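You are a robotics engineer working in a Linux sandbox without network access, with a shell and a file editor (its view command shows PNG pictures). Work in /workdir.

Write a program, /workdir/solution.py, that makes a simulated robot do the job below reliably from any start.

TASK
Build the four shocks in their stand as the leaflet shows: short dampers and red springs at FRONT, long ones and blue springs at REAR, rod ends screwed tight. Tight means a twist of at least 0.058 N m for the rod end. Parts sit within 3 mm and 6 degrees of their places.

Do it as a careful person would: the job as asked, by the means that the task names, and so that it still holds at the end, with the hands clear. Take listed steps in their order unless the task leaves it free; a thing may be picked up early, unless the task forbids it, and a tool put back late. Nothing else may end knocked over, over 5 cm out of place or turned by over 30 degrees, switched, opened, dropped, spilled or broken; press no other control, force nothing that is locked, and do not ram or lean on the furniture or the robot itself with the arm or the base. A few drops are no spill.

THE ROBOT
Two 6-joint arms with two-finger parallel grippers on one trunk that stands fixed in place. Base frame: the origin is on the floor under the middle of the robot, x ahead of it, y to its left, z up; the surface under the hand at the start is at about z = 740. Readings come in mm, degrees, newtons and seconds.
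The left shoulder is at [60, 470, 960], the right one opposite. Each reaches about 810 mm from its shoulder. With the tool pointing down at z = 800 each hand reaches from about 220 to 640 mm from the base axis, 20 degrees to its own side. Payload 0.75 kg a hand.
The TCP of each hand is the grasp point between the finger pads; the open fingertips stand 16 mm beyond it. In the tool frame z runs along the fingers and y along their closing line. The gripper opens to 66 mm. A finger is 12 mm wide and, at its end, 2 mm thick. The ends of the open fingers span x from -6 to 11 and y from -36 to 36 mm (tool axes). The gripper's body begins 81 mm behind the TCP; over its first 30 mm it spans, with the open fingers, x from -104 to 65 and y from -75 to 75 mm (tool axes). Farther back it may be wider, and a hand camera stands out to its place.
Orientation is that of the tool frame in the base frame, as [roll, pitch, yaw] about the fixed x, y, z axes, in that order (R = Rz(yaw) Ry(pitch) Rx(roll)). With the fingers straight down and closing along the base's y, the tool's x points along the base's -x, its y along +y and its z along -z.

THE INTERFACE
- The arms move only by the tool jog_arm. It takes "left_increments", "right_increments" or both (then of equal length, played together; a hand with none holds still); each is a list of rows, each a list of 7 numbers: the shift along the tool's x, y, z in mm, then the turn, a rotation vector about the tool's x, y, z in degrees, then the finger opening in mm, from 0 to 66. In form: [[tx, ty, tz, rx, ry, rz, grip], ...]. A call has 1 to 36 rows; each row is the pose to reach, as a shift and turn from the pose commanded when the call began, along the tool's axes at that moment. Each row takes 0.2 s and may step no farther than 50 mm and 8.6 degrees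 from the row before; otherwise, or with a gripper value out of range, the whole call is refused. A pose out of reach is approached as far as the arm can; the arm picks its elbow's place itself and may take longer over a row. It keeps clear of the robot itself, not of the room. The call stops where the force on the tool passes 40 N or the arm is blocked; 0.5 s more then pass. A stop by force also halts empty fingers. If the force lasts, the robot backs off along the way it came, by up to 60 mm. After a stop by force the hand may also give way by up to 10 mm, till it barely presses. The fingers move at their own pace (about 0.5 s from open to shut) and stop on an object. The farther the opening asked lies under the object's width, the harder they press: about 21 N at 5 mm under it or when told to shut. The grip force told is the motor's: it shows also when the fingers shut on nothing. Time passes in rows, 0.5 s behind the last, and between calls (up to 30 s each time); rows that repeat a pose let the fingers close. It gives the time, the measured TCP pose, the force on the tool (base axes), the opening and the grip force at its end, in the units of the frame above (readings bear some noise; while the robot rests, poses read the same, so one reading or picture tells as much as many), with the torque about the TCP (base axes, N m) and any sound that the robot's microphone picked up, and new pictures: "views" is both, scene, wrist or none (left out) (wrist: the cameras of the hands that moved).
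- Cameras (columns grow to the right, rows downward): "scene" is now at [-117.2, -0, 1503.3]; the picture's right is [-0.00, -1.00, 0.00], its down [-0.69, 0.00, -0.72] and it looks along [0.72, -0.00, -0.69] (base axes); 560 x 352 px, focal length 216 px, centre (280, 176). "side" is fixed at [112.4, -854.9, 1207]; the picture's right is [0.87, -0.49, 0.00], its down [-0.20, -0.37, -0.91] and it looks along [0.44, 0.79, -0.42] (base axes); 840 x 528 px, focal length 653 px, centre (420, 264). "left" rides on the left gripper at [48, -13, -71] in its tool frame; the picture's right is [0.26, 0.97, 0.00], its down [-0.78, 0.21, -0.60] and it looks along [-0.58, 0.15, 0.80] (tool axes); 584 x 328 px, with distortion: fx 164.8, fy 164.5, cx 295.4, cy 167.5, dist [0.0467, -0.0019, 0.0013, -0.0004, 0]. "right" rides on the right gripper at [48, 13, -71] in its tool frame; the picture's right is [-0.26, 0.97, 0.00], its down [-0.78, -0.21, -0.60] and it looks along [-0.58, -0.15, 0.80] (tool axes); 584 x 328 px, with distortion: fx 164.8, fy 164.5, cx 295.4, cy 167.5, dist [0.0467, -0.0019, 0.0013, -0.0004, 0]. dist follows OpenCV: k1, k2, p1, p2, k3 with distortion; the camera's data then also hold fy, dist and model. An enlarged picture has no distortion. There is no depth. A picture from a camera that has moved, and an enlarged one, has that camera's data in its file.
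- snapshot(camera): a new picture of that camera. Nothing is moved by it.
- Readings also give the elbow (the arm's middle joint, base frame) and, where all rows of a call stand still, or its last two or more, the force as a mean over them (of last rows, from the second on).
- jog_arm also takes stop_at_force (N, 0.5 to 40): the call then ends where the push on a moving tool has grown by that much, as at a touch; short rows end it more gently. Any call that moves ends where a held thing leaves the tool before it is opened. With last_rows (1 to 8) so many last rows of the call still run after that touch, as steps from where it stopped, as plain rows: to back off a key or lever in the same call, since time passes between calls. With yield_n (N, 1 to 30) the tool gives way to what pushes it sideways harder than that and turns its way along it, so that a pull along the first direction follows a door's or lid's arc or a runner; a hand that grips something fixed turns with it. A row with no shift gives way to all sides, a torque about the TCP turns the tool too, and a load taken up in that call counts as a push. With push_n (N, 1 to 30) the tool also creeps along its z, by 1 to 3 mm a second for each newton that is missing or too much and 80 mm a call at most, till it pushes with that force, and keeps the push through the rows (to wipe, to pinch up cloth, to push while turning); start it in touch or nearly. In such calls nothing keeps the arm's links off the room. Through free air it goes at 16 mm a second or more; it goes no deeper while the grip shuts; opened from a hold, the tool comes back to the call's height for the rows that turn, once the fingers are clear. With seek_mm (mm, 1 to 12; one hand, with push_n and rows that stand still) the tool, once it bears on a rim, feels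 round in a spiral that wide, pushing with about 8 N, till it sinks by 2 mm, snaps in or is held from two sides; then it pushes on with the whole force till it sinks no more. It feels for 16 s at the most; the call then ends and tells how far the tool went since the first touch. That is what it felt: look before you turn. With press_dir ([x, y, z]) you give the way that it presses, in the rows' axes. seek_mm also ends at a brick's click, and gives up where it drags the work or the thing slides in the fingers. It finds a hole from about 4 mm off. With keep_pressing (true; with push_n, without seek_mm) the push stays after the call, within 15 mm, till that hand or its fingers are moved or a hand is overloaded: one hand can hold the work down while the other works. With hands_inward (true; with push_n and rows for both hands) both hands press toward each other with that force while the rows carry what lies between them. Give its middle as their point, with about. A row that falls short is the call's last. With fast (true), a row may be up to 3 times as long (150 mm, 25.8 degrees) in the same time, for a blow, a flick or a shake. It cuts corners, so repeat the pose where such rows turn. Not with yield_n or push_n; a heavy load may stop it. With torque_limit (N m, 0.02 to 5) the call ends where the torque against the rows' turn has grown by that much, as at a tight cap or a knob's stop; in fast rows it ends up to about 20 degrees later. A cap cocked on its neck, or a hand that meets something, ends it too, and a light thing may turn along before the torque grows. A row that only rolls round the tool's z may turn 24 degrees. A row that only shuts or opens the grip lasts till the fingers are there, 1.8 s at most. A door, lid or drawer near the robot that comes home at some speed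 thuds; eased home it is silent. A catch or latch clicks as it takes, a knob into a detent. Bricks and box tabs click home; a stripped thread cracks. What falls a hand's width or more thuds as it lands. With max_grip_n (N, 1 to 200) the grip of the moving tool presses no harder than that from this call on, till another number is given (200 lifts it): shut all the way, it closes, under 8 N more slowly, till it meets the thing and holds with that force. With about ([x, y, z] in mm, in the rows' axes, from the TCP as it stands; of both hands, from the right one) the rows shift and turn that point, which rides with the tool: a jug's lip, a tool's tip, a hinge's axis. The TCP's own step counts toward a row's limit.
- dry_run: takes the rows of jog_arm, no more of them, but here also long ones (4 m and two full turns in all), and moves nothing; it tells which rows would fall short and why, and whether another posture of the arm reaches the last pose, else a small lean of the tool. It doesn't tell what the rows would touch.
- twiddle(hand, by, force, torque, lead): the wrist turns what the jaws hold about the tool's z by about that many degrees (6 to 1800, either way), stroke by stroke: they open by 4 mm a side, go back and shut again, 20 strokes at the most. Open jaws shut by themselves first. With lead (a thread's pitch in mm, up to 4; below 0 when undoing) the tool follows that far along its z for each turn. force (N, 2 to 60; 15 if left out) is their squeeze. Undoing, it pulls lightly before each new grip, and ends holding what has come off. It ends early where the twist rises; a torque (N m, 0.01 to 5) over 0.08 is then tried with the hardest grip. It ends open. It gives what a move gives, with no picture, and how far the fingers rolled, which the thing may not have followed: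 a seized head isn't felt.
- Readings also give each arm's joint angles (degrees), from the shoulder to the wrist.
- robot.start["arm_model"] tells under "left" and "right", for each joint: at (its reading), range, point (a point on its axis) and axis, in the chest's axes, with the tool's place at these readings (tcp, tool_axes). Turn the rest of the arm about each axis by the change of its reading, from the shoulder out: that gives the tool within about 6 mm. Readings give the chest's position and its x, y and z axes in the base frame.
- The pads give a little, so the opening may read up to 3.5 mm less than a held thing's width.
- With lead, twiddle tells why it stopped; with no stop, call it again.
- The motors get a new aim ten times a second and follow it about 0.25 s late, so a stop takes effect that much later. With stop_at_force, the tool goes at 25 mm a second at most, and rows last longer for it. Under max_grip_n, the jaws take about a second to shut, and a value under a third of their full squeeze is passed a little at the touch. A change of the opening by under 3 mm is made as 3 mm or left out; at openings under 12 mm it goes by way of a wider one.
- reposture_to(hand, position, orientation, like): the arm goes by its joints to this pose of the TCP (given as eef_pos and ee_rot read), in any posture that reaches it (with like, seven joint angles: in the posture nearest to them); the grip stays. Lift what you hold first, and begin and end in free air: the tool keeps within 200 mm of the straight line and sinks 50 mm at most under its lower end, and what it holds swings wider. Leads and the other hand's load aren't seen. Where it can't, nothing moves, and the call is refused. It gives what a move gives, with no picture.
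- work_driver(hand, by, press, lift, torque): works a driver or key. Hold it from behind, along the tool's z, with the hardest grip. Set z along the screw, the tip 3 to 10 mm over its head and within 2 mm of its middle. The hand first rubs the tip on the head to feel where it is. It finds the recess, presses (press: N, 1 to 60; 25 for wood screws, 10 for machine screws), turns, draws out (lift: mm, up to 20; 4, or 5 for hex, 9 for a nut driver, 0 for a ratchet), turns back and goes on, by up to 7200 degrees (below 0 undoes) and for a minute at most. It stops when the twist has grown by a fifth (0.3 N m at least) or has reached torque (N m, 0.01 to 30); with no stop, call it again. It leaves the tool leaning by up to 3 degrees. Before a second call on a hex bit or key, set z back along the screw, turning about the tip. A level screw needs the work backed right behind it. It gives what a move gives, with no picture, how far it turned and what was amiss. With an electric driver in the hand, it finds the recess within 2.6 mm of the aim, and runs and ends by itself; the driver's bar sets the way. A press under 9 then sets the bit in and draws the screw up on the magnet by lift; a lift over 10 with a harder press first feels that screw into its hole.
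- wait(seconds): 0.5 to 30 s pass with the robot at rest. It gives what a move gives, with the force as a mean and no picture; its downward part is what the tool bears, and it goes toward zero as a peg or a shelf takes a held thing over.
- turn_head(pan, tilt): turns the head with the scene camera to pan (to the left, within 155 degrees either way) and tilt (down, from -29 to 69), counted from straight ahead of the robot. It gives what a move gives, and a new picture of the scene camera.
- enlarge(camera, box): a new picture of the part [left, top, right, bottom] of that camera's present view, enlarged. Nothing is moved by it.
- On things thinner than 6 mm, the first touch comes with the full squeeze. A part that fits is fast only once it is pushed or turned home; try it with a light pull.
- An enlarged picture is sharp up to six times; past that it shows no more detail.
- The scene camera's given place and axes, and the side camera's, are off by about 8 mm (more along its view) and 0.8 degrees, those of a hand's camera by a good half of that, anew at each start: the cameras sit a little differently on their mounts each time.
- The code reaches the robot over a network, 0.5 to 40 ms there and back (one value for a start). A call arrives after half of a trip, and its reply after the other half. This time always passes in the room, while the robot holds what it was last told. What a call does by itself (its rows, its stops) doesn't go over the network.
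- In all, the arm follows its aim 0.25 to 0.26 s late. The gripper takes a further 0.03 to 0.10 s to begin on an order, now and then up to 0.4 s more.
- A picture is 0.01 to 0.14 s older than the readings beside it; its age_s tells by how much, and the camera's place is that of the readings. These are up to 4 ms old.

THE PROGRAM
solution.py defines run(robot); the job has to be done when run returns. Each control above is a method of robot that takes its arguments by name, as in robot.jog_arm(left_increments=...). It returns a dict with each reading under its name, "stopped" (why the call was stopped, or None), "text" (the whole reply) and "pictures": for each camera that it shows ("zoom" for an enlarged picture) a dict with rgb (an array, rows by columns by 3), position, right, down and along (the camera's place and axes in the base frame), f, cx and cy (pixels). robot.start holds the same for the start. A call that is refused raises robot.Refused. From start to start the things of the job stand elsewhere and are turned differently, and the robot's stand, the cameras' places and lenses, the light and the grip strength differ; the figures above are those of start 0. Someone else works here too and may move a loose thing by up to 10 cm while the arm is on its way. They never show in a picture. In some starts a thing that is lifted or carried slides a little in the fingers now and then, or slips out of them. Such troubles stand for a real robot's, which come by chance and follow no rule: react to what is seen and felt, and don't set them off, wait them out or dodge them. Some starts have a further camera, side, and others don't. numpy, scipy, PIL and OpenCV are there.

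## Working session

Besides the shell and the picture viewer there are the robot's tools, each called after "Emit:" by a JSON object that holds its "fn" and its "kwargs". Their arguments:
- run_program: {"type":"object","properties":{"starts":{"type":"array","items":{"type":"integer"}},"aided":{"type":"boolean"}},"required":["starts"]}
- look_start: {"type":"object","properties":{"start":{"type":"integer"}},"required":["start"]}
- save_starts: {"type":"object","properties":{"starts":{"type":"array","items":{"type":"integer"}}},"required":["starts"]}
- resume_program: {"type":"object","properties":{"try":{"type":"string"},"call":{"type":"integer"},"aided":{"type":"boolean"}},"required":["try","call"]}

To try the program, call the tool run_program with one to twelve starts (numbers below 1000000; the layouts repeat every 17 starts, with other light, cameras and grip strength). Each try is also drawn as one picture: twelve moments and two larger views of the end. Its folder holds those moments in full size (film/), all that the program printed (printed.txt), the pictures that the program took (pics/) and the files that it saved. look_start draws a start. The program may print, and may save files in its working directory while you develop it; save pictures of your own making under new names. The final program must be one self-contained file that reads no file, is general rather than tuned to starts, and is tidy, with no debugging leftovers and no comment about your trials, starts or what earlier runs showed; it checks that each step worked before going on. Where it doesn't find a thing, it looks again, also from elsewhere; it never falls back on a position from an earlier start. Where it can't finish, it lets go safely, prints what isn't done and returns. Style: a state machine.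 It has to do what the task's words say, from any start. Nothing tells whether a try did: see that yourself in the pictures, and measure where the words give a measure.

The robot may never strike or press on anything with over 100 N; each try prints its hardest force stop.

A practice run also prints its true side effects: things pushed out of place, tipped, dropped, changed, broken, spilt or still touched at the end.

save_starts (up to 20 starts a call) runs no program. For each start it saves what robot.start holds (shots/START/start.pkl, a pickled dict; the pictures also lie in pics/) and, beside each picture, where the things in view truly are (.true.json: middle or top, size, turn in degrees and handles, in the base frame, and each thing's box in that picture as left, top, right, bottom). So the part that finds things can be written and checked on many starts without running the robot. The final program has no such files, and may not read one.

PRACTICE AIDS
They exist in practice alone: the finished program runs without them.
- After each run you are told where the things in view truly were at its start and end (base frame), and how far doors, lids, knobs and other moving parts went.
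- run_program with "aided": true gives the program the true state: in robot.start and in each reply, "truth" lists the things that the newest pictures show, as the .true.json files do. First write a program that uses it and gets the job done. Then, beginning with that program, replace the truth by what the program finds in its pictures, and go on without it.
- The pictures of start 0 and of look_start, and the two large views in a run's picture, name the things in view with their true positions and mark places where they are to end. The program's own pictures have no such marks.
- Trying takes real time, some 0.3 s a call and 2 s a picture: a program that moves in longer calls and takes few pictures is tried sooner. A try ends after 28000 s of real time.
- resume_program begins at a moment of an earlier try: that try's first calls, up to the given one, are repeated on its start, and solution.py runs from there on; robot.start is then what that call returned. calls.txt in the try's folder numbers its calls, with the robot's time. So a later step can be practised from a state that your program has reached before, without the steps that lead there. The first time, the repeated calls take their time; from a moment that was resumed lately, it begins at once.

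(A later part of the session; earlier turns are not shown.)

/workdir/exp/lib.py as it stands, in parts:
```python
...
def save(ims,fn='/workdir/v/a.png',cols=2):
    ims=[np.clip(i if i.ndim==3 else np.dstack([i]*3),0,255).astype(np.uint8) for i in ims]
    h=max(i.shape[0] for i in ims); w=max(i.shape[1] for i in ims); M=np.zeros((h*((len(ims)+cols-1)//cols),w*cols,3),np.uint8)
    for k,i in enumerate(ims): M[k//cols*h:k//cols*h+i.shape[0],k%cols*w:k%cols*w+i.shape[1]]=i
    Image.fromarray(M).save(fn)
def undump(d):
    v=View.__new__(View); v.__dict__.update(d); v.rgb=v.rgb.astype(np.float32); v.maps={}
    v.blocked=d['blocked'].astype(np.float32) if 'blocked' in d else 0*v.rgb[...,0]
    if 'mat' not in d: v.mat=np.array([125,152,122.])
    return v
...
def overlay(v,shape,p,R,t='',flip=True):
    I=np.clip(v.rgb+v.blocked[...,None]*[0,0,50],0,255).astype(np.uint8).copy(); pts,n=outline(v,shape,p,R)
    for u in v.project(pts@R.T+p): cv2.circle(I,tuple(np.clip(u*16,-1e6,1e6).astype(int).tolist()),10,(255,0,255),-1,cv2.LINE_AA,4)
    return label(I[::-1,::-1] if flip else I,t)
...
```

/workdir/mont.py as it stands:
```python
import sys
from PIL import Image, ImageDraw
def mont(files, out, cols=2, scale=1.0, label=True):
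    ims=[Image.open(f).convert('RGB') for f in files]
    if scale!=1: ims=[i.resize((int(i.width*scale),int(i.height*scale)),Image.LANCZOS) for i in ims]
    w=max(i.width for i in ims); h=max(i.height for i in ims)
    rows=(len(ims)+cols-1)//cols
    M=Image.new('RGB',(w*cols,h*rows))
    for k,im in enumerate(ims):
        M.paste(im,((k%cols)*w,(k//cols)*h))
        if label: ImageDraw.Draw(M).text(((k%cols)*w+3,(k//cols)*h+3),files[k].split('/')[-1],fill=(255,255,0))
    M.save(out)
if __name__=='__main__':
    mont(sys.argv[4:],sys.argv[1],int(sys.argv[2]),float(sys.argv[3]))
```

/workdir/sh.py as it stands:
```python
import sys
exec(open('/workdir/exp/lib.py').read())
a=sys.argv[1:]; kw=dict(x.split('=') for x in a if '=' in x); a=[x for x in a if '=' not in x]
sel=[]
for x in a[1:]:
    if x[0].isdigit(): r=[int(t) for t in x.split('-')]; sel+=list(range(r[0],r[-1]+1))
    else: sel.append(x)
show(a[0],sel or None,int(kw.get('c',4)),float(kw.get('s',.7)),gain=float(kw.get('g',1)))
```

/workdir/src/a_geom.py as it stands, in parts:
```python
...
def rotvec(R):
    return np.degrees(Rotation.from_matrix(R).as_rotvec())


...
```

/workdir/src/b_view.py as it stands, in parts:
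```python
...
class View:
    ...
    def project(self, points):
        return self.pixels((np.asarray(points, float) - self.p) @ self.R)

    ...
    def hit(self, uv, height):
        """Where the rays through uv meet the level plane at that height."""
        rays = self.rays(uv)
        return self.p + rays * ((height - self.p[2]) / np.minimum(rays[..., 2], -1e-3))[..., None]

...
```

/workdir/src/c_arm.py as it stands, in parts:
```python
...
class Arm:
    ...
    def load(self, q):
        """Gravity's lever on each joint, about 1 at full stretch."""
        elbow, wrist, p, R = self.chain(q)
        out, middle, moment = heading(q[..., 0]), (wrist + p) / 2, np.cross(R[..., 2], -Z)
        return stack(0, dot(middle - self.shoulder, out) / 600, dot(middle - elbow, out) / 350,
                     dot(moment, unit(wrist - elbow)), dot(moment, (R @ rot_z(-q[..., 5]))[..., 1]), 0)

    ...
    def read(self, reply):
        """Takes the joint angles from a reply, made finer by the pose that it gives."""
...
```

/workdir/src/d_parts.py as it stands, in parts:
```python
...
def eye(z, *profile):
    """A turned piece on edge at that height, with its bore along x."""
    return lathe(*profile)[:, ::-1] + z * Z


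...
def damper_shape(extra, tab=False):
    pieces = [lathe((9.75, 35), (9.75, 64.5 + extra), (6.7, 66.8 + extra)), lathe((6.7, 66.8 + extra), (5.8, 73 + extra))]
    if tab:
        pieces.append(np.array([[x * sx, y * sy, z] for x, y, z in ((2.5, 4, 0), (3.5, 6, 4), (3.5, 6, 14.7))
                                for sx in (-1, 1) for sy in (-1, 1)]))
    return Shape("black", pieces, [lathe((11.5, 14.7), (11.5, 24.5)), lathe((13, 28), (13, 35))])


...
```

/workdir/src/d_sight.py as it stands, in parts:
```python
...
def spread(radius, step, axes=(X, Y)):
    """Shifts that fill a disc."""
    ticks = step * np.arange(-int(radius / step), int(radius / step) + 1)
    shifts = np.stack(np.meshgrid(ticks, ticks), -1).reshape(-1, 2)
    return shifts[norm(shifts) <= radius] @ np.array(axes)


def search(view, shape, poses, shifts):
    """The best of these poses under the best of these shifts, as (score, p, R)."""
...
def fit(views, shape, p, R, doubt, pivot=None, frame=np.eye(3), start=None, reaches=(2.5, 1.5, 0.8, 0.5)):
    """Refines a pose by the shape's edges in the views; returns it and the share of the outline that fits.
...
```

```bash
cd /workdir && python3 sh.py 012 0-9 c=4 s=.7 g=.7; cat > /tmp/a.py <<'E'
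exec(open('/workdir/exp/lib.py').read())
FL=pickle.load(open('runs/012_start0/log.pkl','rb'))[1]
for side in ('left',):
  F=[f for f in FL if f[0]==side][:22]
  for j in range(6): print(side,j,' '.join('%s%.2f'%('P' if f[3][j]>0 else 'N',f[2][j]) for f in F if f[4][j]))
E
python3 /tmp/a.py; sed -n 66,82p runs/012_start0/calls.txt | tr '\n' ';'
```

```text
left 0 P0.33 N-0.16 P0.03 N-0.13 P-0.01 P0.15 N-0.18 P0.34 N-0.08 N-0.15 P-0.04 P-0.03 N0.05 P0.09 N-1.78 P0.20 P0.14 N-0.04 P0.13
left 1 P-0.20 N-1.67 P-0.03 P-0.44 N-2.55 N-2.36 N-1.72 N-1.55 P-0.21 P-0.71 N-1.05 P-0.61 P-0.25 P-0.29 P-0.33 N-2.49 P-0.23 N-2.65 P-0.51 P-0.59 P-0.26 P-0.29
left 2 P0.17 N-0.65 N-0.56 N-0.34 P0.12 P0.18 P-0.08 P0.13 N-0.59 N-0.04 P0.12 N-0.02 P0.03 P-0.02 N-0.48 N-1.11 N-0.68 P0.10 N-0.54 P0.42 P-0.10 N-0.48
left 3 P0.31 P0.15 N-0.12 P0.18 P0.47 N-0.25 P0.28 N-0.87 P0.17 N-0.07 P0.14 N-0.71 N-0.66 N-0.90 N-0.30 P0.10 P0.24 N-0.01 N-0.05 N-0.37 N-0.23
left 4 N-0.27 P0.10 N-0.11 P0.14 N-0.38 P0.46 N-0.26 N-0.54 P0.18 N-0.65 P-0.11 N-0.70 N-0.42 N-0.59 N-0.23 P0.22 P-0.07 N-0.51 P-0.32 N-0.81 N-0.27 P-0.43
left 5 P0.32 N-0.35 P0.13 N-0.14 P-0.19 P0.16 N-0.25 P1.03 N-0.26 P-0.08 N-0.38 P0.43 P0.68 P0.75 P0.18 N-0.30 N-0.59 P0.24 P0.01 P0.34 P0.78 P-0.03
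66 136.0 s jog_arm;67 139.7 s jog_arm;68 142.1 s jog_arm;69 142.1 s snapshot;70 143.7 s jog_arm;71 145.2 s jog_arm;72 146.7 s jog_arm;73 148.3 s jog_arm;74 149.8 s jog_arm;75 151.3 s jog_arm;76 152.9 s jog_arm;77 154.4 s jog_arm;78 154.5 s enlarge;79 157.4 s jog_arm;80 157.4 s enlarge;81 158.4 s jog_arm;82 160.7 s jog_arm;
```

View /workdir/v/a.png

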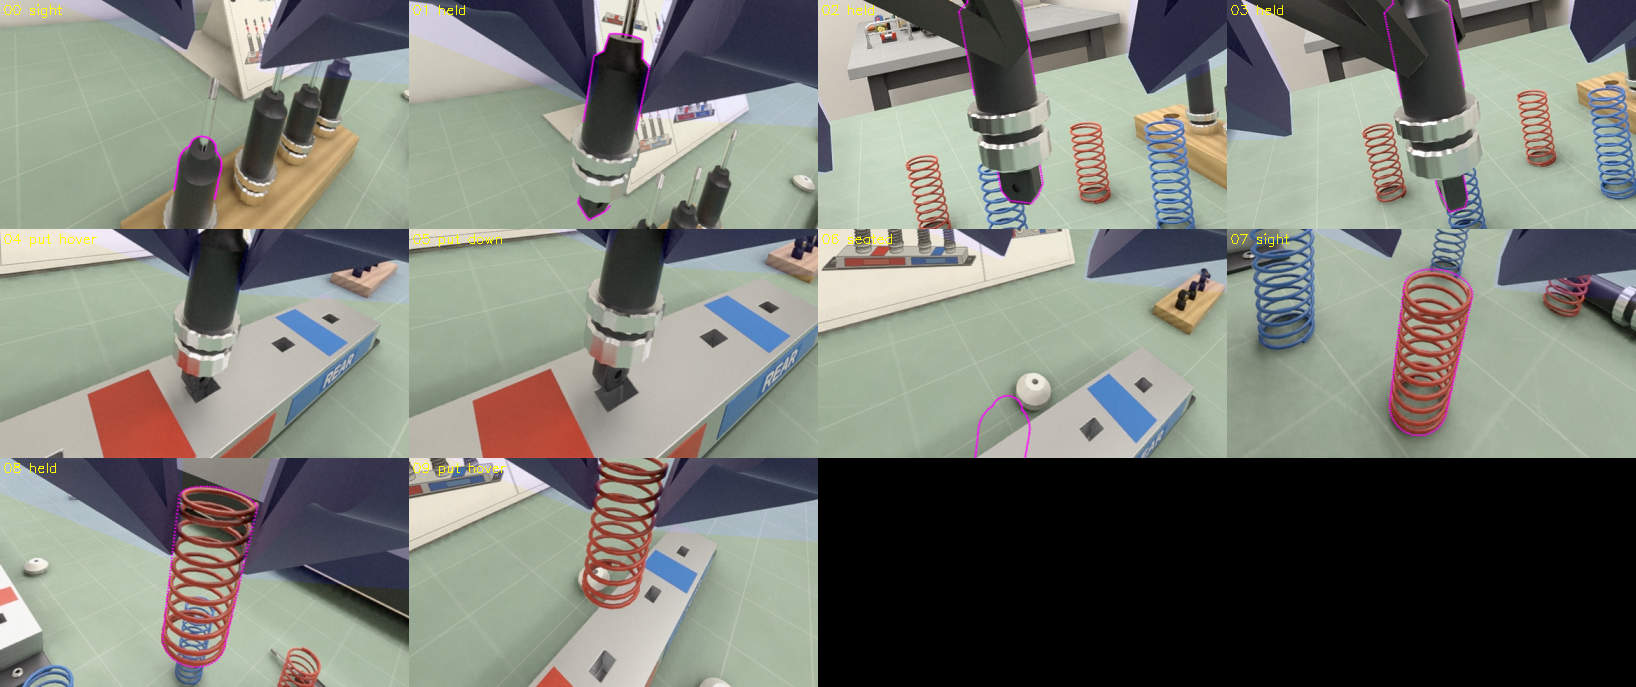

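```bash
cd /workdir && python3 sh.py 012 4-5 c=2 s=1.3 g=.7; ls runs/012_start0/film; cat > /tmp/a.py <<'E'
exec(open('/workdir/exp/lib.py').read())
P,FL=pickle.load(open('runs/012_start0/log.pkl','rb'))
for k in list(P)[4:7]: v=undump(P[k][0]); print(k,v.p,v.hit(np.array([292.,164]),22))
for f in sorted(glob.glob('runs/012_start0/pics/0[6-8]*.json')): j=json.load(open(f)); print(f[-14:],j['position'],j['along'])
for f in [f for f in FL if f[0]=='left'][22:34]: print(f[1],f[2],f[3])
E
python3 /tmp/a.py
```

```text
00_0s.png
01_21s.png
02_35s.png
03_59s.png
04_70s.png
05_92s.png
06_108s.png
07_136s.png
08_151s.png
09_182s.png
10_207s.png
11_236s.png
04 put hover [447.06  35.39 114.83] [529.59 -40.69  22.  ]
05 put down [450.57  31.86 111.11] [527.53 -35.5   22.  ]
06 seated [448.68  33.82 178.22] [581.71 -80.06  22.  ]
/064_left.json [535.7, 347.9, 904.9] [0.6747, -0.6957, -0.2464]
/065_zoom.json [535.7, 348.1, 904.9] [0.6743, -0.6957, -0.2472]
/071_left.json [535.6, 350.2, 964.9] [0.6741, -0.6933, -0.2547]
/072_zoom.json [535.7, 350.2, 964.9] [0.6741, -0.6934, -0.2545]
074_right.json [345.1, -109.4, 936.5] [0.2762, 0.9485, -0.1555]
/077_left.json [297.4, 27.6, 940.6] [0.9746, 0.0533, -0.2178]
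/078_zoom.json [348.8, -112.4, 936.5] [0.266, 0.951, -0.1572]
/080_left.json [307.6, 81.2, 937.2] [0.7065, -0.6647, -0.2432]
/081_zoom.json [346.3, -110.4, 937.3] [0.2728, 0.9493, -0.1562]
/087_left.json [445.7, 38.8, 861.1] [0.7157, -0.656, -0.24]
[-47.17  59.48  56.85  -2.8   23.79   8.19] [ 0.   -0.35  0.15  0.19 -0.47  0.01] [ 0.  1.  1.  1. -1. -1.]
[-47.17  59.49  56.94  -2.83  23.52   8.47] [ 0.   -0.33  0.06 -0.04  0.28  0.19] [0. 1. 1. 0. 1. 1.]
[-47.17  59.49  56.94  -2.83  23.52   8.47] [ 0.   -0.33 -0.54 -0.04  0.28 -0.03] [ 0.  1. -1.  0.  1.  0.]
[-47.15  59.49  56.84  -2.94  23.79   8.58] [-0.02 -0.34 -0.43  0.07  0.05 -0.15] [ 0.  1. -1.  0.  1.  0.]
[-47.15  59.48  56.87  -2.94  23.73   8.67] [-0.14 -0.33  0.13  0.33  0.12 -0.46] [-1.  1.  1.  1.  1. -1.]
[-47.2   59.49  56.79  -2.84  23.98   8.56] [-0.09 -0.33  0.2   0.23 -0.14 -0.35] [-1.  1.  1.  1.  1. -1.]
[-47.23  54.43  53.53  -2.04  31.83   7.77] [-0.08 -3.39 -0.41  0.51 -0.16 -0.54] [-1. -1. -1.  1.  1. -1.]
[-47.23  51.91  50.01  -1.81  38.51   7.49] [-0.06 -3.03 -0.9   0.34  0.04 -0.34] [-1. -1. -1.  1.  1. -1.]
[-19.48  58.93  34.1  -26.71 109.66 129.99] [-0.04 -0.6  -0.17 -0.45 -0.07  0.12] [ 1.  1. -1. -1.  1.  1.]
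[-19.59  65.01  44.65 -25.11  94.49 137.44] [-0.13 -0.01 -0.35  0.05 -0.1   0.18] [-1.  1.  1.  1. -1.  1.]
[-19.85  68.27  44.26 -25.12  91.82 138.35] [ 0.09 -0.37  0.36 -0.35 -0.43  0.52] [-1.  1.  1. -1. -1.  1.]
[-19.66  68.23  44.45 -24.89  91.65 138.79] [ 0.12 -2.68  0.2  -0.05 -0.27  0.12] [ 1. -1.  1.  1. -1.  1.]
```

View /workdir/v/a.png

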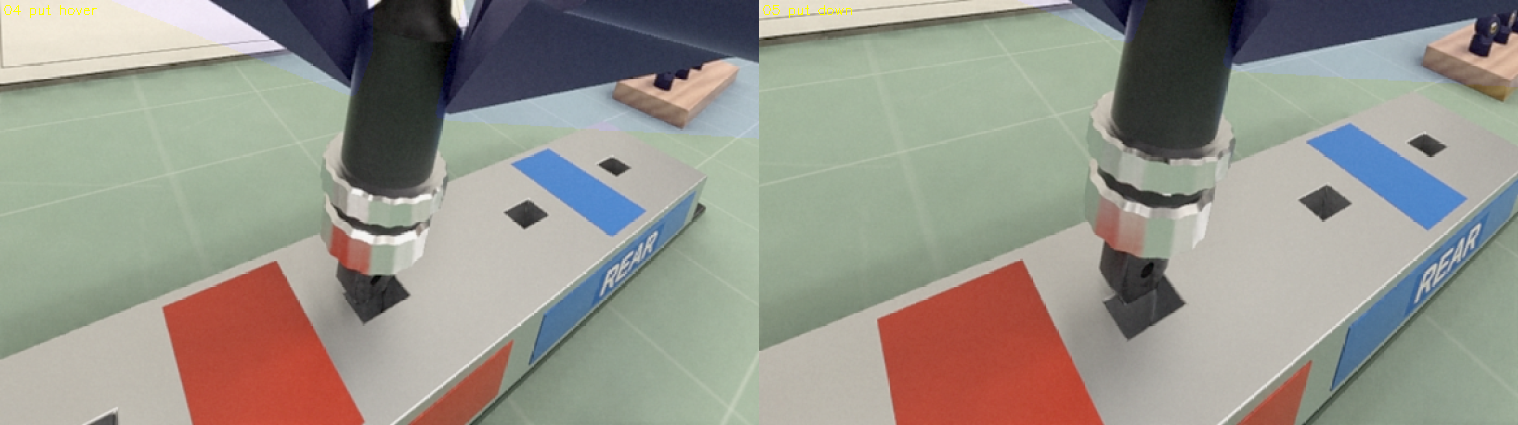

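```bash
cd /workdir && cat > /tmp/a.py <<'E'
exec(open('/workdir/exp/lib.py').read())
P,FL=pickle.load(open('runs/012_start0/log.pkl','rb')); ims=[]
for k in list(P)[4:6]:
    v=undump(P[k][0]); I=v.rgb.astype(np.uint8).copy()
    for d in (86.25,28.75,-28.75,-86.25):
        c=np.array([506.8,-49+d,22]); cv2.polylines(I,[(v.project(c+np.array([[4.1,6.65,0],[4.1,-6.65,0],[-4.1,-6.65,0],[-4.1,6.65,0]]))*16).astype(np.int32)],True,(255,255,0),1,cv2.LINE_AA,4)
    sh=damper_shape(0,True); s,p,R=search(v,sh,[(np.array([506.8,-20.25,24]),np.eye(3))],spread(10,1)); p,R,q=fit([v],sh,p,R,[10,10,5,5,5,3],pivot=p+50*Z); print(q,p-[506.8,-20.25,22],rotvec(R),p+54*R[:,2],v.p)
    v.rgb=I.astype(np.float32); ims.append(cv2.resize(overlay(v,sh,p,R),None,fx=1.3,fy=1.3))
save(ims)
E
python3 /tmp/a.py; python3 mont.py v/b.png 2 0.8 runs/012_start0/film/0[89]*.png
```

```text
0.6296296296296297 [ 0.94 -0.31  3.55] [0.49 1.02 0.38] [508.7  -21.02  79.54] [447.06  35.39 114.83]
0.6666666666666666 [-3.42  1.17  4.02] [-0.79  0.53  0.62] [503.88 -18.34  80.01] [450.57  31.86 111.11]
```

View /workdir/v/a.png

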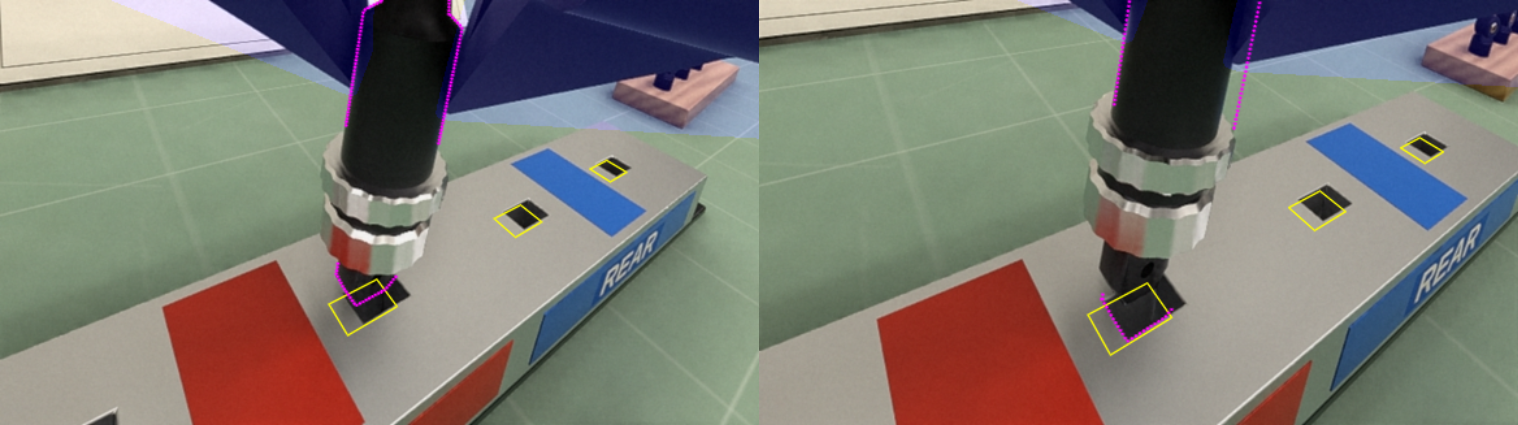

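```bash
cd /workdir && ls && wc -l src/*.py dev/*.py
```

```text
__pycache__
build.sh
dev
exp
mont.py
pics
runs
sh.py
shots
solution.py
src
start0
v
   86 src/a_geom.py
  221 src/b_view.py
  300 src/c_arm.py
  129 src/d_parts.py
  131 src/d_sight.py
   39 src/e_plan.py
   48 dev/common.py
   51 dev/ops.py
   34 dev/t1.py
   44 dev/t2.py
   23 dev/t3.py
   34 dev/t4.py
   12 dev/t5.py
 1152 total
```

```bash
cd /workdir && cat src/a_geom.py src/b_view.py
```

```text
import cv2
import numpy as np
from scipy import ndimage
from scipy.optimize import least_squares
from scipy.spatial.transform import Rotation

# World frame: mm and degrees, z = 0 on the mat, x and y along the mat's printed grid.
X, Y, Z = np.eye(3)
GRID = 50.0
MAT_HEIGHT = 740.0


class Trouble(Exception):
    """A step did not work out; the state machine takes stock and tries again."""


# ---------------------------------------------------------------- geometry

def norm(v):
    return np.linalg.norm(v, axis=-1)


def unit(v):
    v = np.asarray(v, float)
    return v / np.maximum(norm(v), 1e-9)[..., None]


def sin(a):
    return np.sin(np.radians(a))


def cos(a):
    return np.cos(np.radians(a))


def atan2(y, x):
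    return np.degrees(np.arctan2(y, x))


def wrap(a, period=360.0):
    return (a + period / 2) % period - period / 2


def dot(a, b):
    return np.sum(a * b, axis=-1)


def stack(*columns):
    return np.stack(np.broadcast_arrays(*columns), -1).astype(float)


def heading(a):
    return stack(cos(a), sin(a), 0)


def rot(vector):
    return Rotation.from_rotvec(np.radians(vector)).as_matrix()


def rotvec(R):
    return np.degrees(Rotation.from_matrix(R).as_rotvec())


def rot_z(a):
    c, s = cos(a), sin(a)
    return stack(c, -s, 0, s, c, 0, 0, 0, 1).reshape(np.shape(a) + (3, 3))


def rot_y(a):
    c, s = cos(a), sin(a)
    return stack(c, 0, s, 0, 1, 0, -s, 0, c).reshape(np.shape(a) + (3, 3))


def attitude(azimuth, lean):
    """Tool axes with a level closing line and the fingers leaning from straight down toward azimuth."""
    return rot_z(azimuth) @ rot_y(180.0 - lean)


def angle(a, b):
    return atan2(norm(np.cross(a, b)), dot(a, b))


def turn_between(a, b):
    return rot(unit(np.cross(a, b)) * angle(a, b))


# ---------------------------------------------------------------- pictures

def sample(image, uv):
    """Bilinear values of image at the pixel positions uv; zero outside it."""
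    flat = uv.reshape(-1, 2).astype(np.float32)
    count = len(flat)
    flat = np.vstack([flat, np.zeros((512 - count % 512, 2), np.float32)]).reshape(-1, 512, 2)
    values = cv2.remap(image, flat, None, cv2.INTER_LINEAR, borderMode=cv2.BORDER_CONSTANT)
    return values.reshape((-1,) + image.shape[2:])[:count].reshape(uv.shape[:-1] + image.shape[2:])


def ramp(x, zero, one):
    return np.clip((x - zero) / (one - zero), 0, 1)


class View:
    """A picture with its lens and the camera's pose (p, R)."""

    def __init__(self, picture, mat=None):
        self.rgb = picture["rgb"].astype(np.float32)
        self.size = np.array(self.rgb.shape[1::-1])
        self.focal = np.array([picture["f"], picture.get("fy", picture["f"])], float)
        self.centre = np.array([picture["cx"], picture["cy"]], float) - 0.5
        self.dist = picture.get("dist")
        axes = np.array([picture["right"], picture["down"], picture["along"]], float).T
        self.R = Rotation.from_matrix(axes).as_matrix()
        self.p = np.array(picture["position"], float)
        self.mat = mat_colour(self.rgb) if mat is None else mat
        self.blocked = np.zeros(self.rgb.shape[:2], np.float32)
        self.maps = {}

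    def distort(self, xy):
        if self.dist is None:
            return xy
        k1, k2, p1, p2, k3 = self.dist
        x, y = xy[..., 0], xy[..., 1]
        r2 = np.minimum(x * x + y * y, 9.0)
        k = 1 + r2 * (k1 + r2 * (k2 + r2 * k3))
        return np.stack([x * k + 2 * p1 * x * y + p2 * (r2 + 2 * x * x),
                         y * k + p1 * (r2 + 2 * y * y) + 2 * p2 * x * y], -1)

    def pixels(self, local):
        return self.distort(local[..., :2] / np.maximum(local[..., 2:], 1e-3)) * self.focal + self.centre

    def project(self, points):
        return self.pixels((np.asarray(points, float) - self.p) @ self.R)

    def local_rays(self, uv):
        seen = (np.asarray(uv, float) - self.centre) / self.focal
        xy = seen
        for _ in range(0 if self.dist is None else 12):
            xy = xy + 0.75 * (seen - self.distort(xy))
        return np.concatenate([xy, np.ones_like(xy[..., :1])], -1)

    def rays(self, uv):
        return unit(self.local_rays(uv) @ self.R.T)

    def hit(self, uv, height):
        """Where the rays through uv meet the level plane at that height."""
        rays = self.rays(uv)
        return self.p + rays * ((height - self.p[2]) / np.minimum(rays[..., 2], -1e-3))[..., None]

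    def inside(self, uv, margin=0.0):
        return ((uv >= margin) & (uv <= self.size - 1 - margin)).all(-1)

    def scale(self, point):
        """Pixels to the millimetre at that point."""
        return self.focal[0] / max((point - self.p) @ self.R[:, 2], 20.0)

    def block(self, points, margin):
        """Marks the outline of these points, and so many pixels round it, as hidden."""
        hull = cv2.convexHull(np.clip(self.project(points), -5000, 5000).astype(np.int32))
        cv2.fillConvexPoly(self.blocked, hull, 1.0)
        cv2.polylines(self.blocked, [hull], True, 1.0, int(2 * margin) + 1)

    def colour(self, name):
        """How well each pixel has the named colour, from 0 to 1."""
        if name not in self.maps:
            rgb = cv2.GaussianBlur(self.rgb, (0, 0), 0.8)
            light = rgb.max(2) / self.mat[1]
            red, blue = np.moveaxis(chroma(rgb) - chroma(self.mat), -1, 0)
            lit = ramp(light, 0.2, 0.35)
            self.maps[name] = {
                "black": lambda: ramp(light, 0.56, 0.36) * np.maximum(1 - lit, ramp(np.abs(red - blue), 0.7, 0.4)),
                "white": lambda: ramp(light, 0.7, 0.95) * ramp(red + blue, 0.15, 0.3) * ramp(np.abs(red - blue), 0.45, 0.3),
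                "red": lambda: lit * ramp(red, 0.4, 0.7) * ramp(blue + 0.25 * red, -0.05, 0.1),
                "blue": lambda: lit * ramp(blue, 0.3, 0.55) * ramp(blue - red, 0.3, 0.6),
                "wood": lambda: lit * ramp(red, 0.3, 0.45) * ramp(blue, -0.1, -0.25),
                "mat": lambda: lit * ramp(np.hypot(red, blue), 0.2, 0.12)}[name]().astype(np.float32)
        return self.maps[name]


def chroma(rgb):
    """Red and blue against green, on a log scale that leaves out the brightness."""
    logs = np.log(np.maximum(rgb, 0) + 6)
    return logs[..., ::2] - logs[..., 1:2]


def mat_colour(picture):
    """The mat's colour in this picture: the middle of the greenest large share of its pixels."""
    rgb = cv2.blur(picture, (5, 5))[::4, ::4].reshape(-1, 3)
    tint = chroma(rgb)
    green = (rgb[:, 1] > 55) & (tint[:, 0] < 0.02) & (tint[:, 1] < -0.02) & (tint.min(1) > -0.7)
    if green.sum() < 30:
        return np.array([115.0, 150.0, 120.0])
    rgb, tint = rgb[green], tint[green]
    greenest = tint.sum(1) < np.percentile(tint.sum(1), 15) + 0.1
    return np.median(rgb[greenest], axis=0)


class GridLocator:
    """Finds a camera's pose over the mat from the mat's grid lines."""

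    def __init__(self, view):
        self.view = view
        mat = view.mat
        smooth = cv2.GaussianBlur(view.rgb, (0, 0), 1.0)
        green = (norm(chroma(smooth) - chroma(mat)) < 0.13) & (smooth[..., 1] > 0.45 * mat[1])
        green = cv2.morphologyEx(green.astype(np.uint8), cv2.MORPH_CLOSE, np.ones((3, 3)))
        self.mat = cv2.erode(green, np.ones((5, 5)), borderValue=0).astype(np.float32)
        light = view.rgb.mean(2)
        around = cv2.medianBlur(np.round(light).astype(np.uint8), 11).astype(np.float32)
        self.lines = np.clip(np.log((light + 4) / (around + 4)), -0.08, 0.15) * self.mat

    def locate(self, doubt):
        """Refines the view's pose, which is good to doubt degrees; returns its standard errors or None."""
        view = self.view
        p, R = view.p, view.R
        for span in ([0.0, 3.0] if doubt <= 1 else [doubt]):
            for view.p, view.R in (self.guesses(span) if span else [(p, R)]):
                errors = self.refine()
                view.p = np.r_[p[:2] + wrap(view.p[:2] - p[:2], GRID), view.p[2]]
                if errors is not None and norm(rotvec(view.R @ R.T)) < 1.5 + 1.5 * span:
                    return errors
            view.p, view.R = p, R
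        return None

    def line_rays(self):
        """Rays through the clearest line pixels."""
        smooth = cv2.GaussianBlur(self.lines, (0, 0), 1.0)
        dy, dx = np.gradient(smooth)
        xx, xy, yy = (cv2.GaussianBlur(a, (0, 0), 3.5) for a in (dx * dx, dx * dy, dy * dy))
        strength = np.maximum(smooth, 0) * np.hypot(xx - yy, 2 * xy) / (xx + yy + 1e-12)
        rows, columns = np.nonzero(cv2.erode(self.mat, np.ones((7, 7))))
        rays = self.view.rays(np.c_[columns, rows])
        steep = np.flatnonzero(rays[:, 2] < -0.5)
        best = steep[np.argsort(-strength[rows, columns][steep])[:min(len(steep) // 15, 2000)]]
        return rays[best[::len(best) // 500 + 1]]

    def guesses(self, span):
        """Poses under which the line pixels fall on a lattice, the best first."""
        view, rays = self.view, self.line_rays()
        if len(rays) < 100:
            return []
        tilts, yaws = (1.2 * np.arange(-n, n + 1) for n in (int(span / 1.6 + 1), int(span / 1.1 + 1)))
        turns = rot(np.stack(np.meshgrid(tilts, tilts, yaws), -1).reshape(-1, 3))
        seen = (turns @ rays.T).astype(np.float32)
        flat = seen[:, :2] / -seen[:, 2:]
        found = []
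        for height in view.p[2] + np.arange(-4 - 1.6 * span, 6 + 1.6 * span, 4.0):
            phase = flat * np.float32(height * 2 * np.pi / GRID)
            waves = np.cos(phase).sum(2) + 1j * np.sin(phase).sum(2)
            score = np.sqrt(np.abs(waves)).sum(1)
            k = score.argmax()
            xy = view.p[:2] + wrap(-np.angle(waves[k]) / (2 * np.pi) * GRID - view.p[:2], GRID)
            found.append((score[k], np.r_[xy, height], turns[k] @ view.R))
        return [item[1:] for item in sorted(found, key=lambda item: -item[0])[:3]]

    def pieces(self):
        """Half-cell pieces of grid line in view, each as a row of points."""
        view = self.view
        line, along = (a.ravel() for a in np.meshgrid(np.arange(-20, 21), np.arange(-20, 21, 0.5)))
        along = along[:, None] + np.linspace(0.04, 0.46, 12)
        line = line[:, None] + 0 * along
        xy = np.concatenate([np.stack([line, along], -1), np.stack([along, line], -1)])
        points = np.concatenate([(xy + np.round(view.p[:2] / GRID)) * GRID, 0 * xy[..., :1]], -1)
        local = (points[:, 6] - view.p) @ view.R
        distance = norm(local)
        near = distance < min(2.8 * view.focal[0], 4 * view.p[2])
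        return points[near & (local[:, 2] > 0.3 * distance) & view.inside(view.pixels(local))]

    def refine(self):
        view = self.view
        pieces = self.pieces()
        if len(pieces) < 20:
            return None
        for reach in (4.0, 2.5, 2.0):
            uv = view.project(pieces)
            along = uv[:, -1] - uv[:, 0]
            across = unit(along[:, ::-1] * [-1, 1])
            offsets = np.arange(-reach - 1.5, reach + 1.51, 0.5)
            band = uv[:, :, None] + across[:, None, None] * offsets[:, None]
            clear = sample(self.mat, band).mean((1, 2)) > 0.8
            profile = ndimage.gaussian_filter1d(sample(self.lines, band).mean(1), 1.0, axis=1)
            peak = profile[:, 3:-3].argmax(1) + 3
            before, top, after = (profile[np.arange(len(peak)), peak + k] for k in (-1, 0, 1))
            shift = offsets[peak] + 0.25 * (before - after) / np.minimum(before - 2 * top + after, -1e-6)
            good = clear & (top > 0.008) & (top >= before) & (top >= after)
            if good.sum() < 20:
                return None
            points, across = pieces[good].mean(1), across[good]
            seen = (view.project(points) * across).sum(1) + shift[good]
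            quality = np.minimum(top[good] / 0.03, 1) ** 2 * np.minimum(norm(along[good]) / 12, 1)

            def misfit(change):
                local = (points - view.p - change[:3]) @ (rot(change[3:]) @ view.R)
                return seen - (view.pixels(local) * across).sum(1)

            for step in range(1, 7):
                error = misfit(np.zeros(6))
                slope = np.array([error - misfit(0.01 * e) for e in np.eye(6)]).T / 0.01
                weight = quality / (1 + (error / max(0.35, reach * 0.6 ** step)) ** 2) ** 2
                spread = np.linalg.inv(slope.T @ (slope * weight[:, None]) + 1e-4 * np.eye(6))
                change = spread @ (slope.T @ (weight * error))
                view.p, view.R = view.p + change[:3], rot(change[3:]) @ view.R
        fitting = (np.abs(error) < 0.6).sum()
        if fitting < 20 or fitting < 0.65 * clear.sum():
            return None
        return 0.2 * np.sqrt(np.diag(spread))
```

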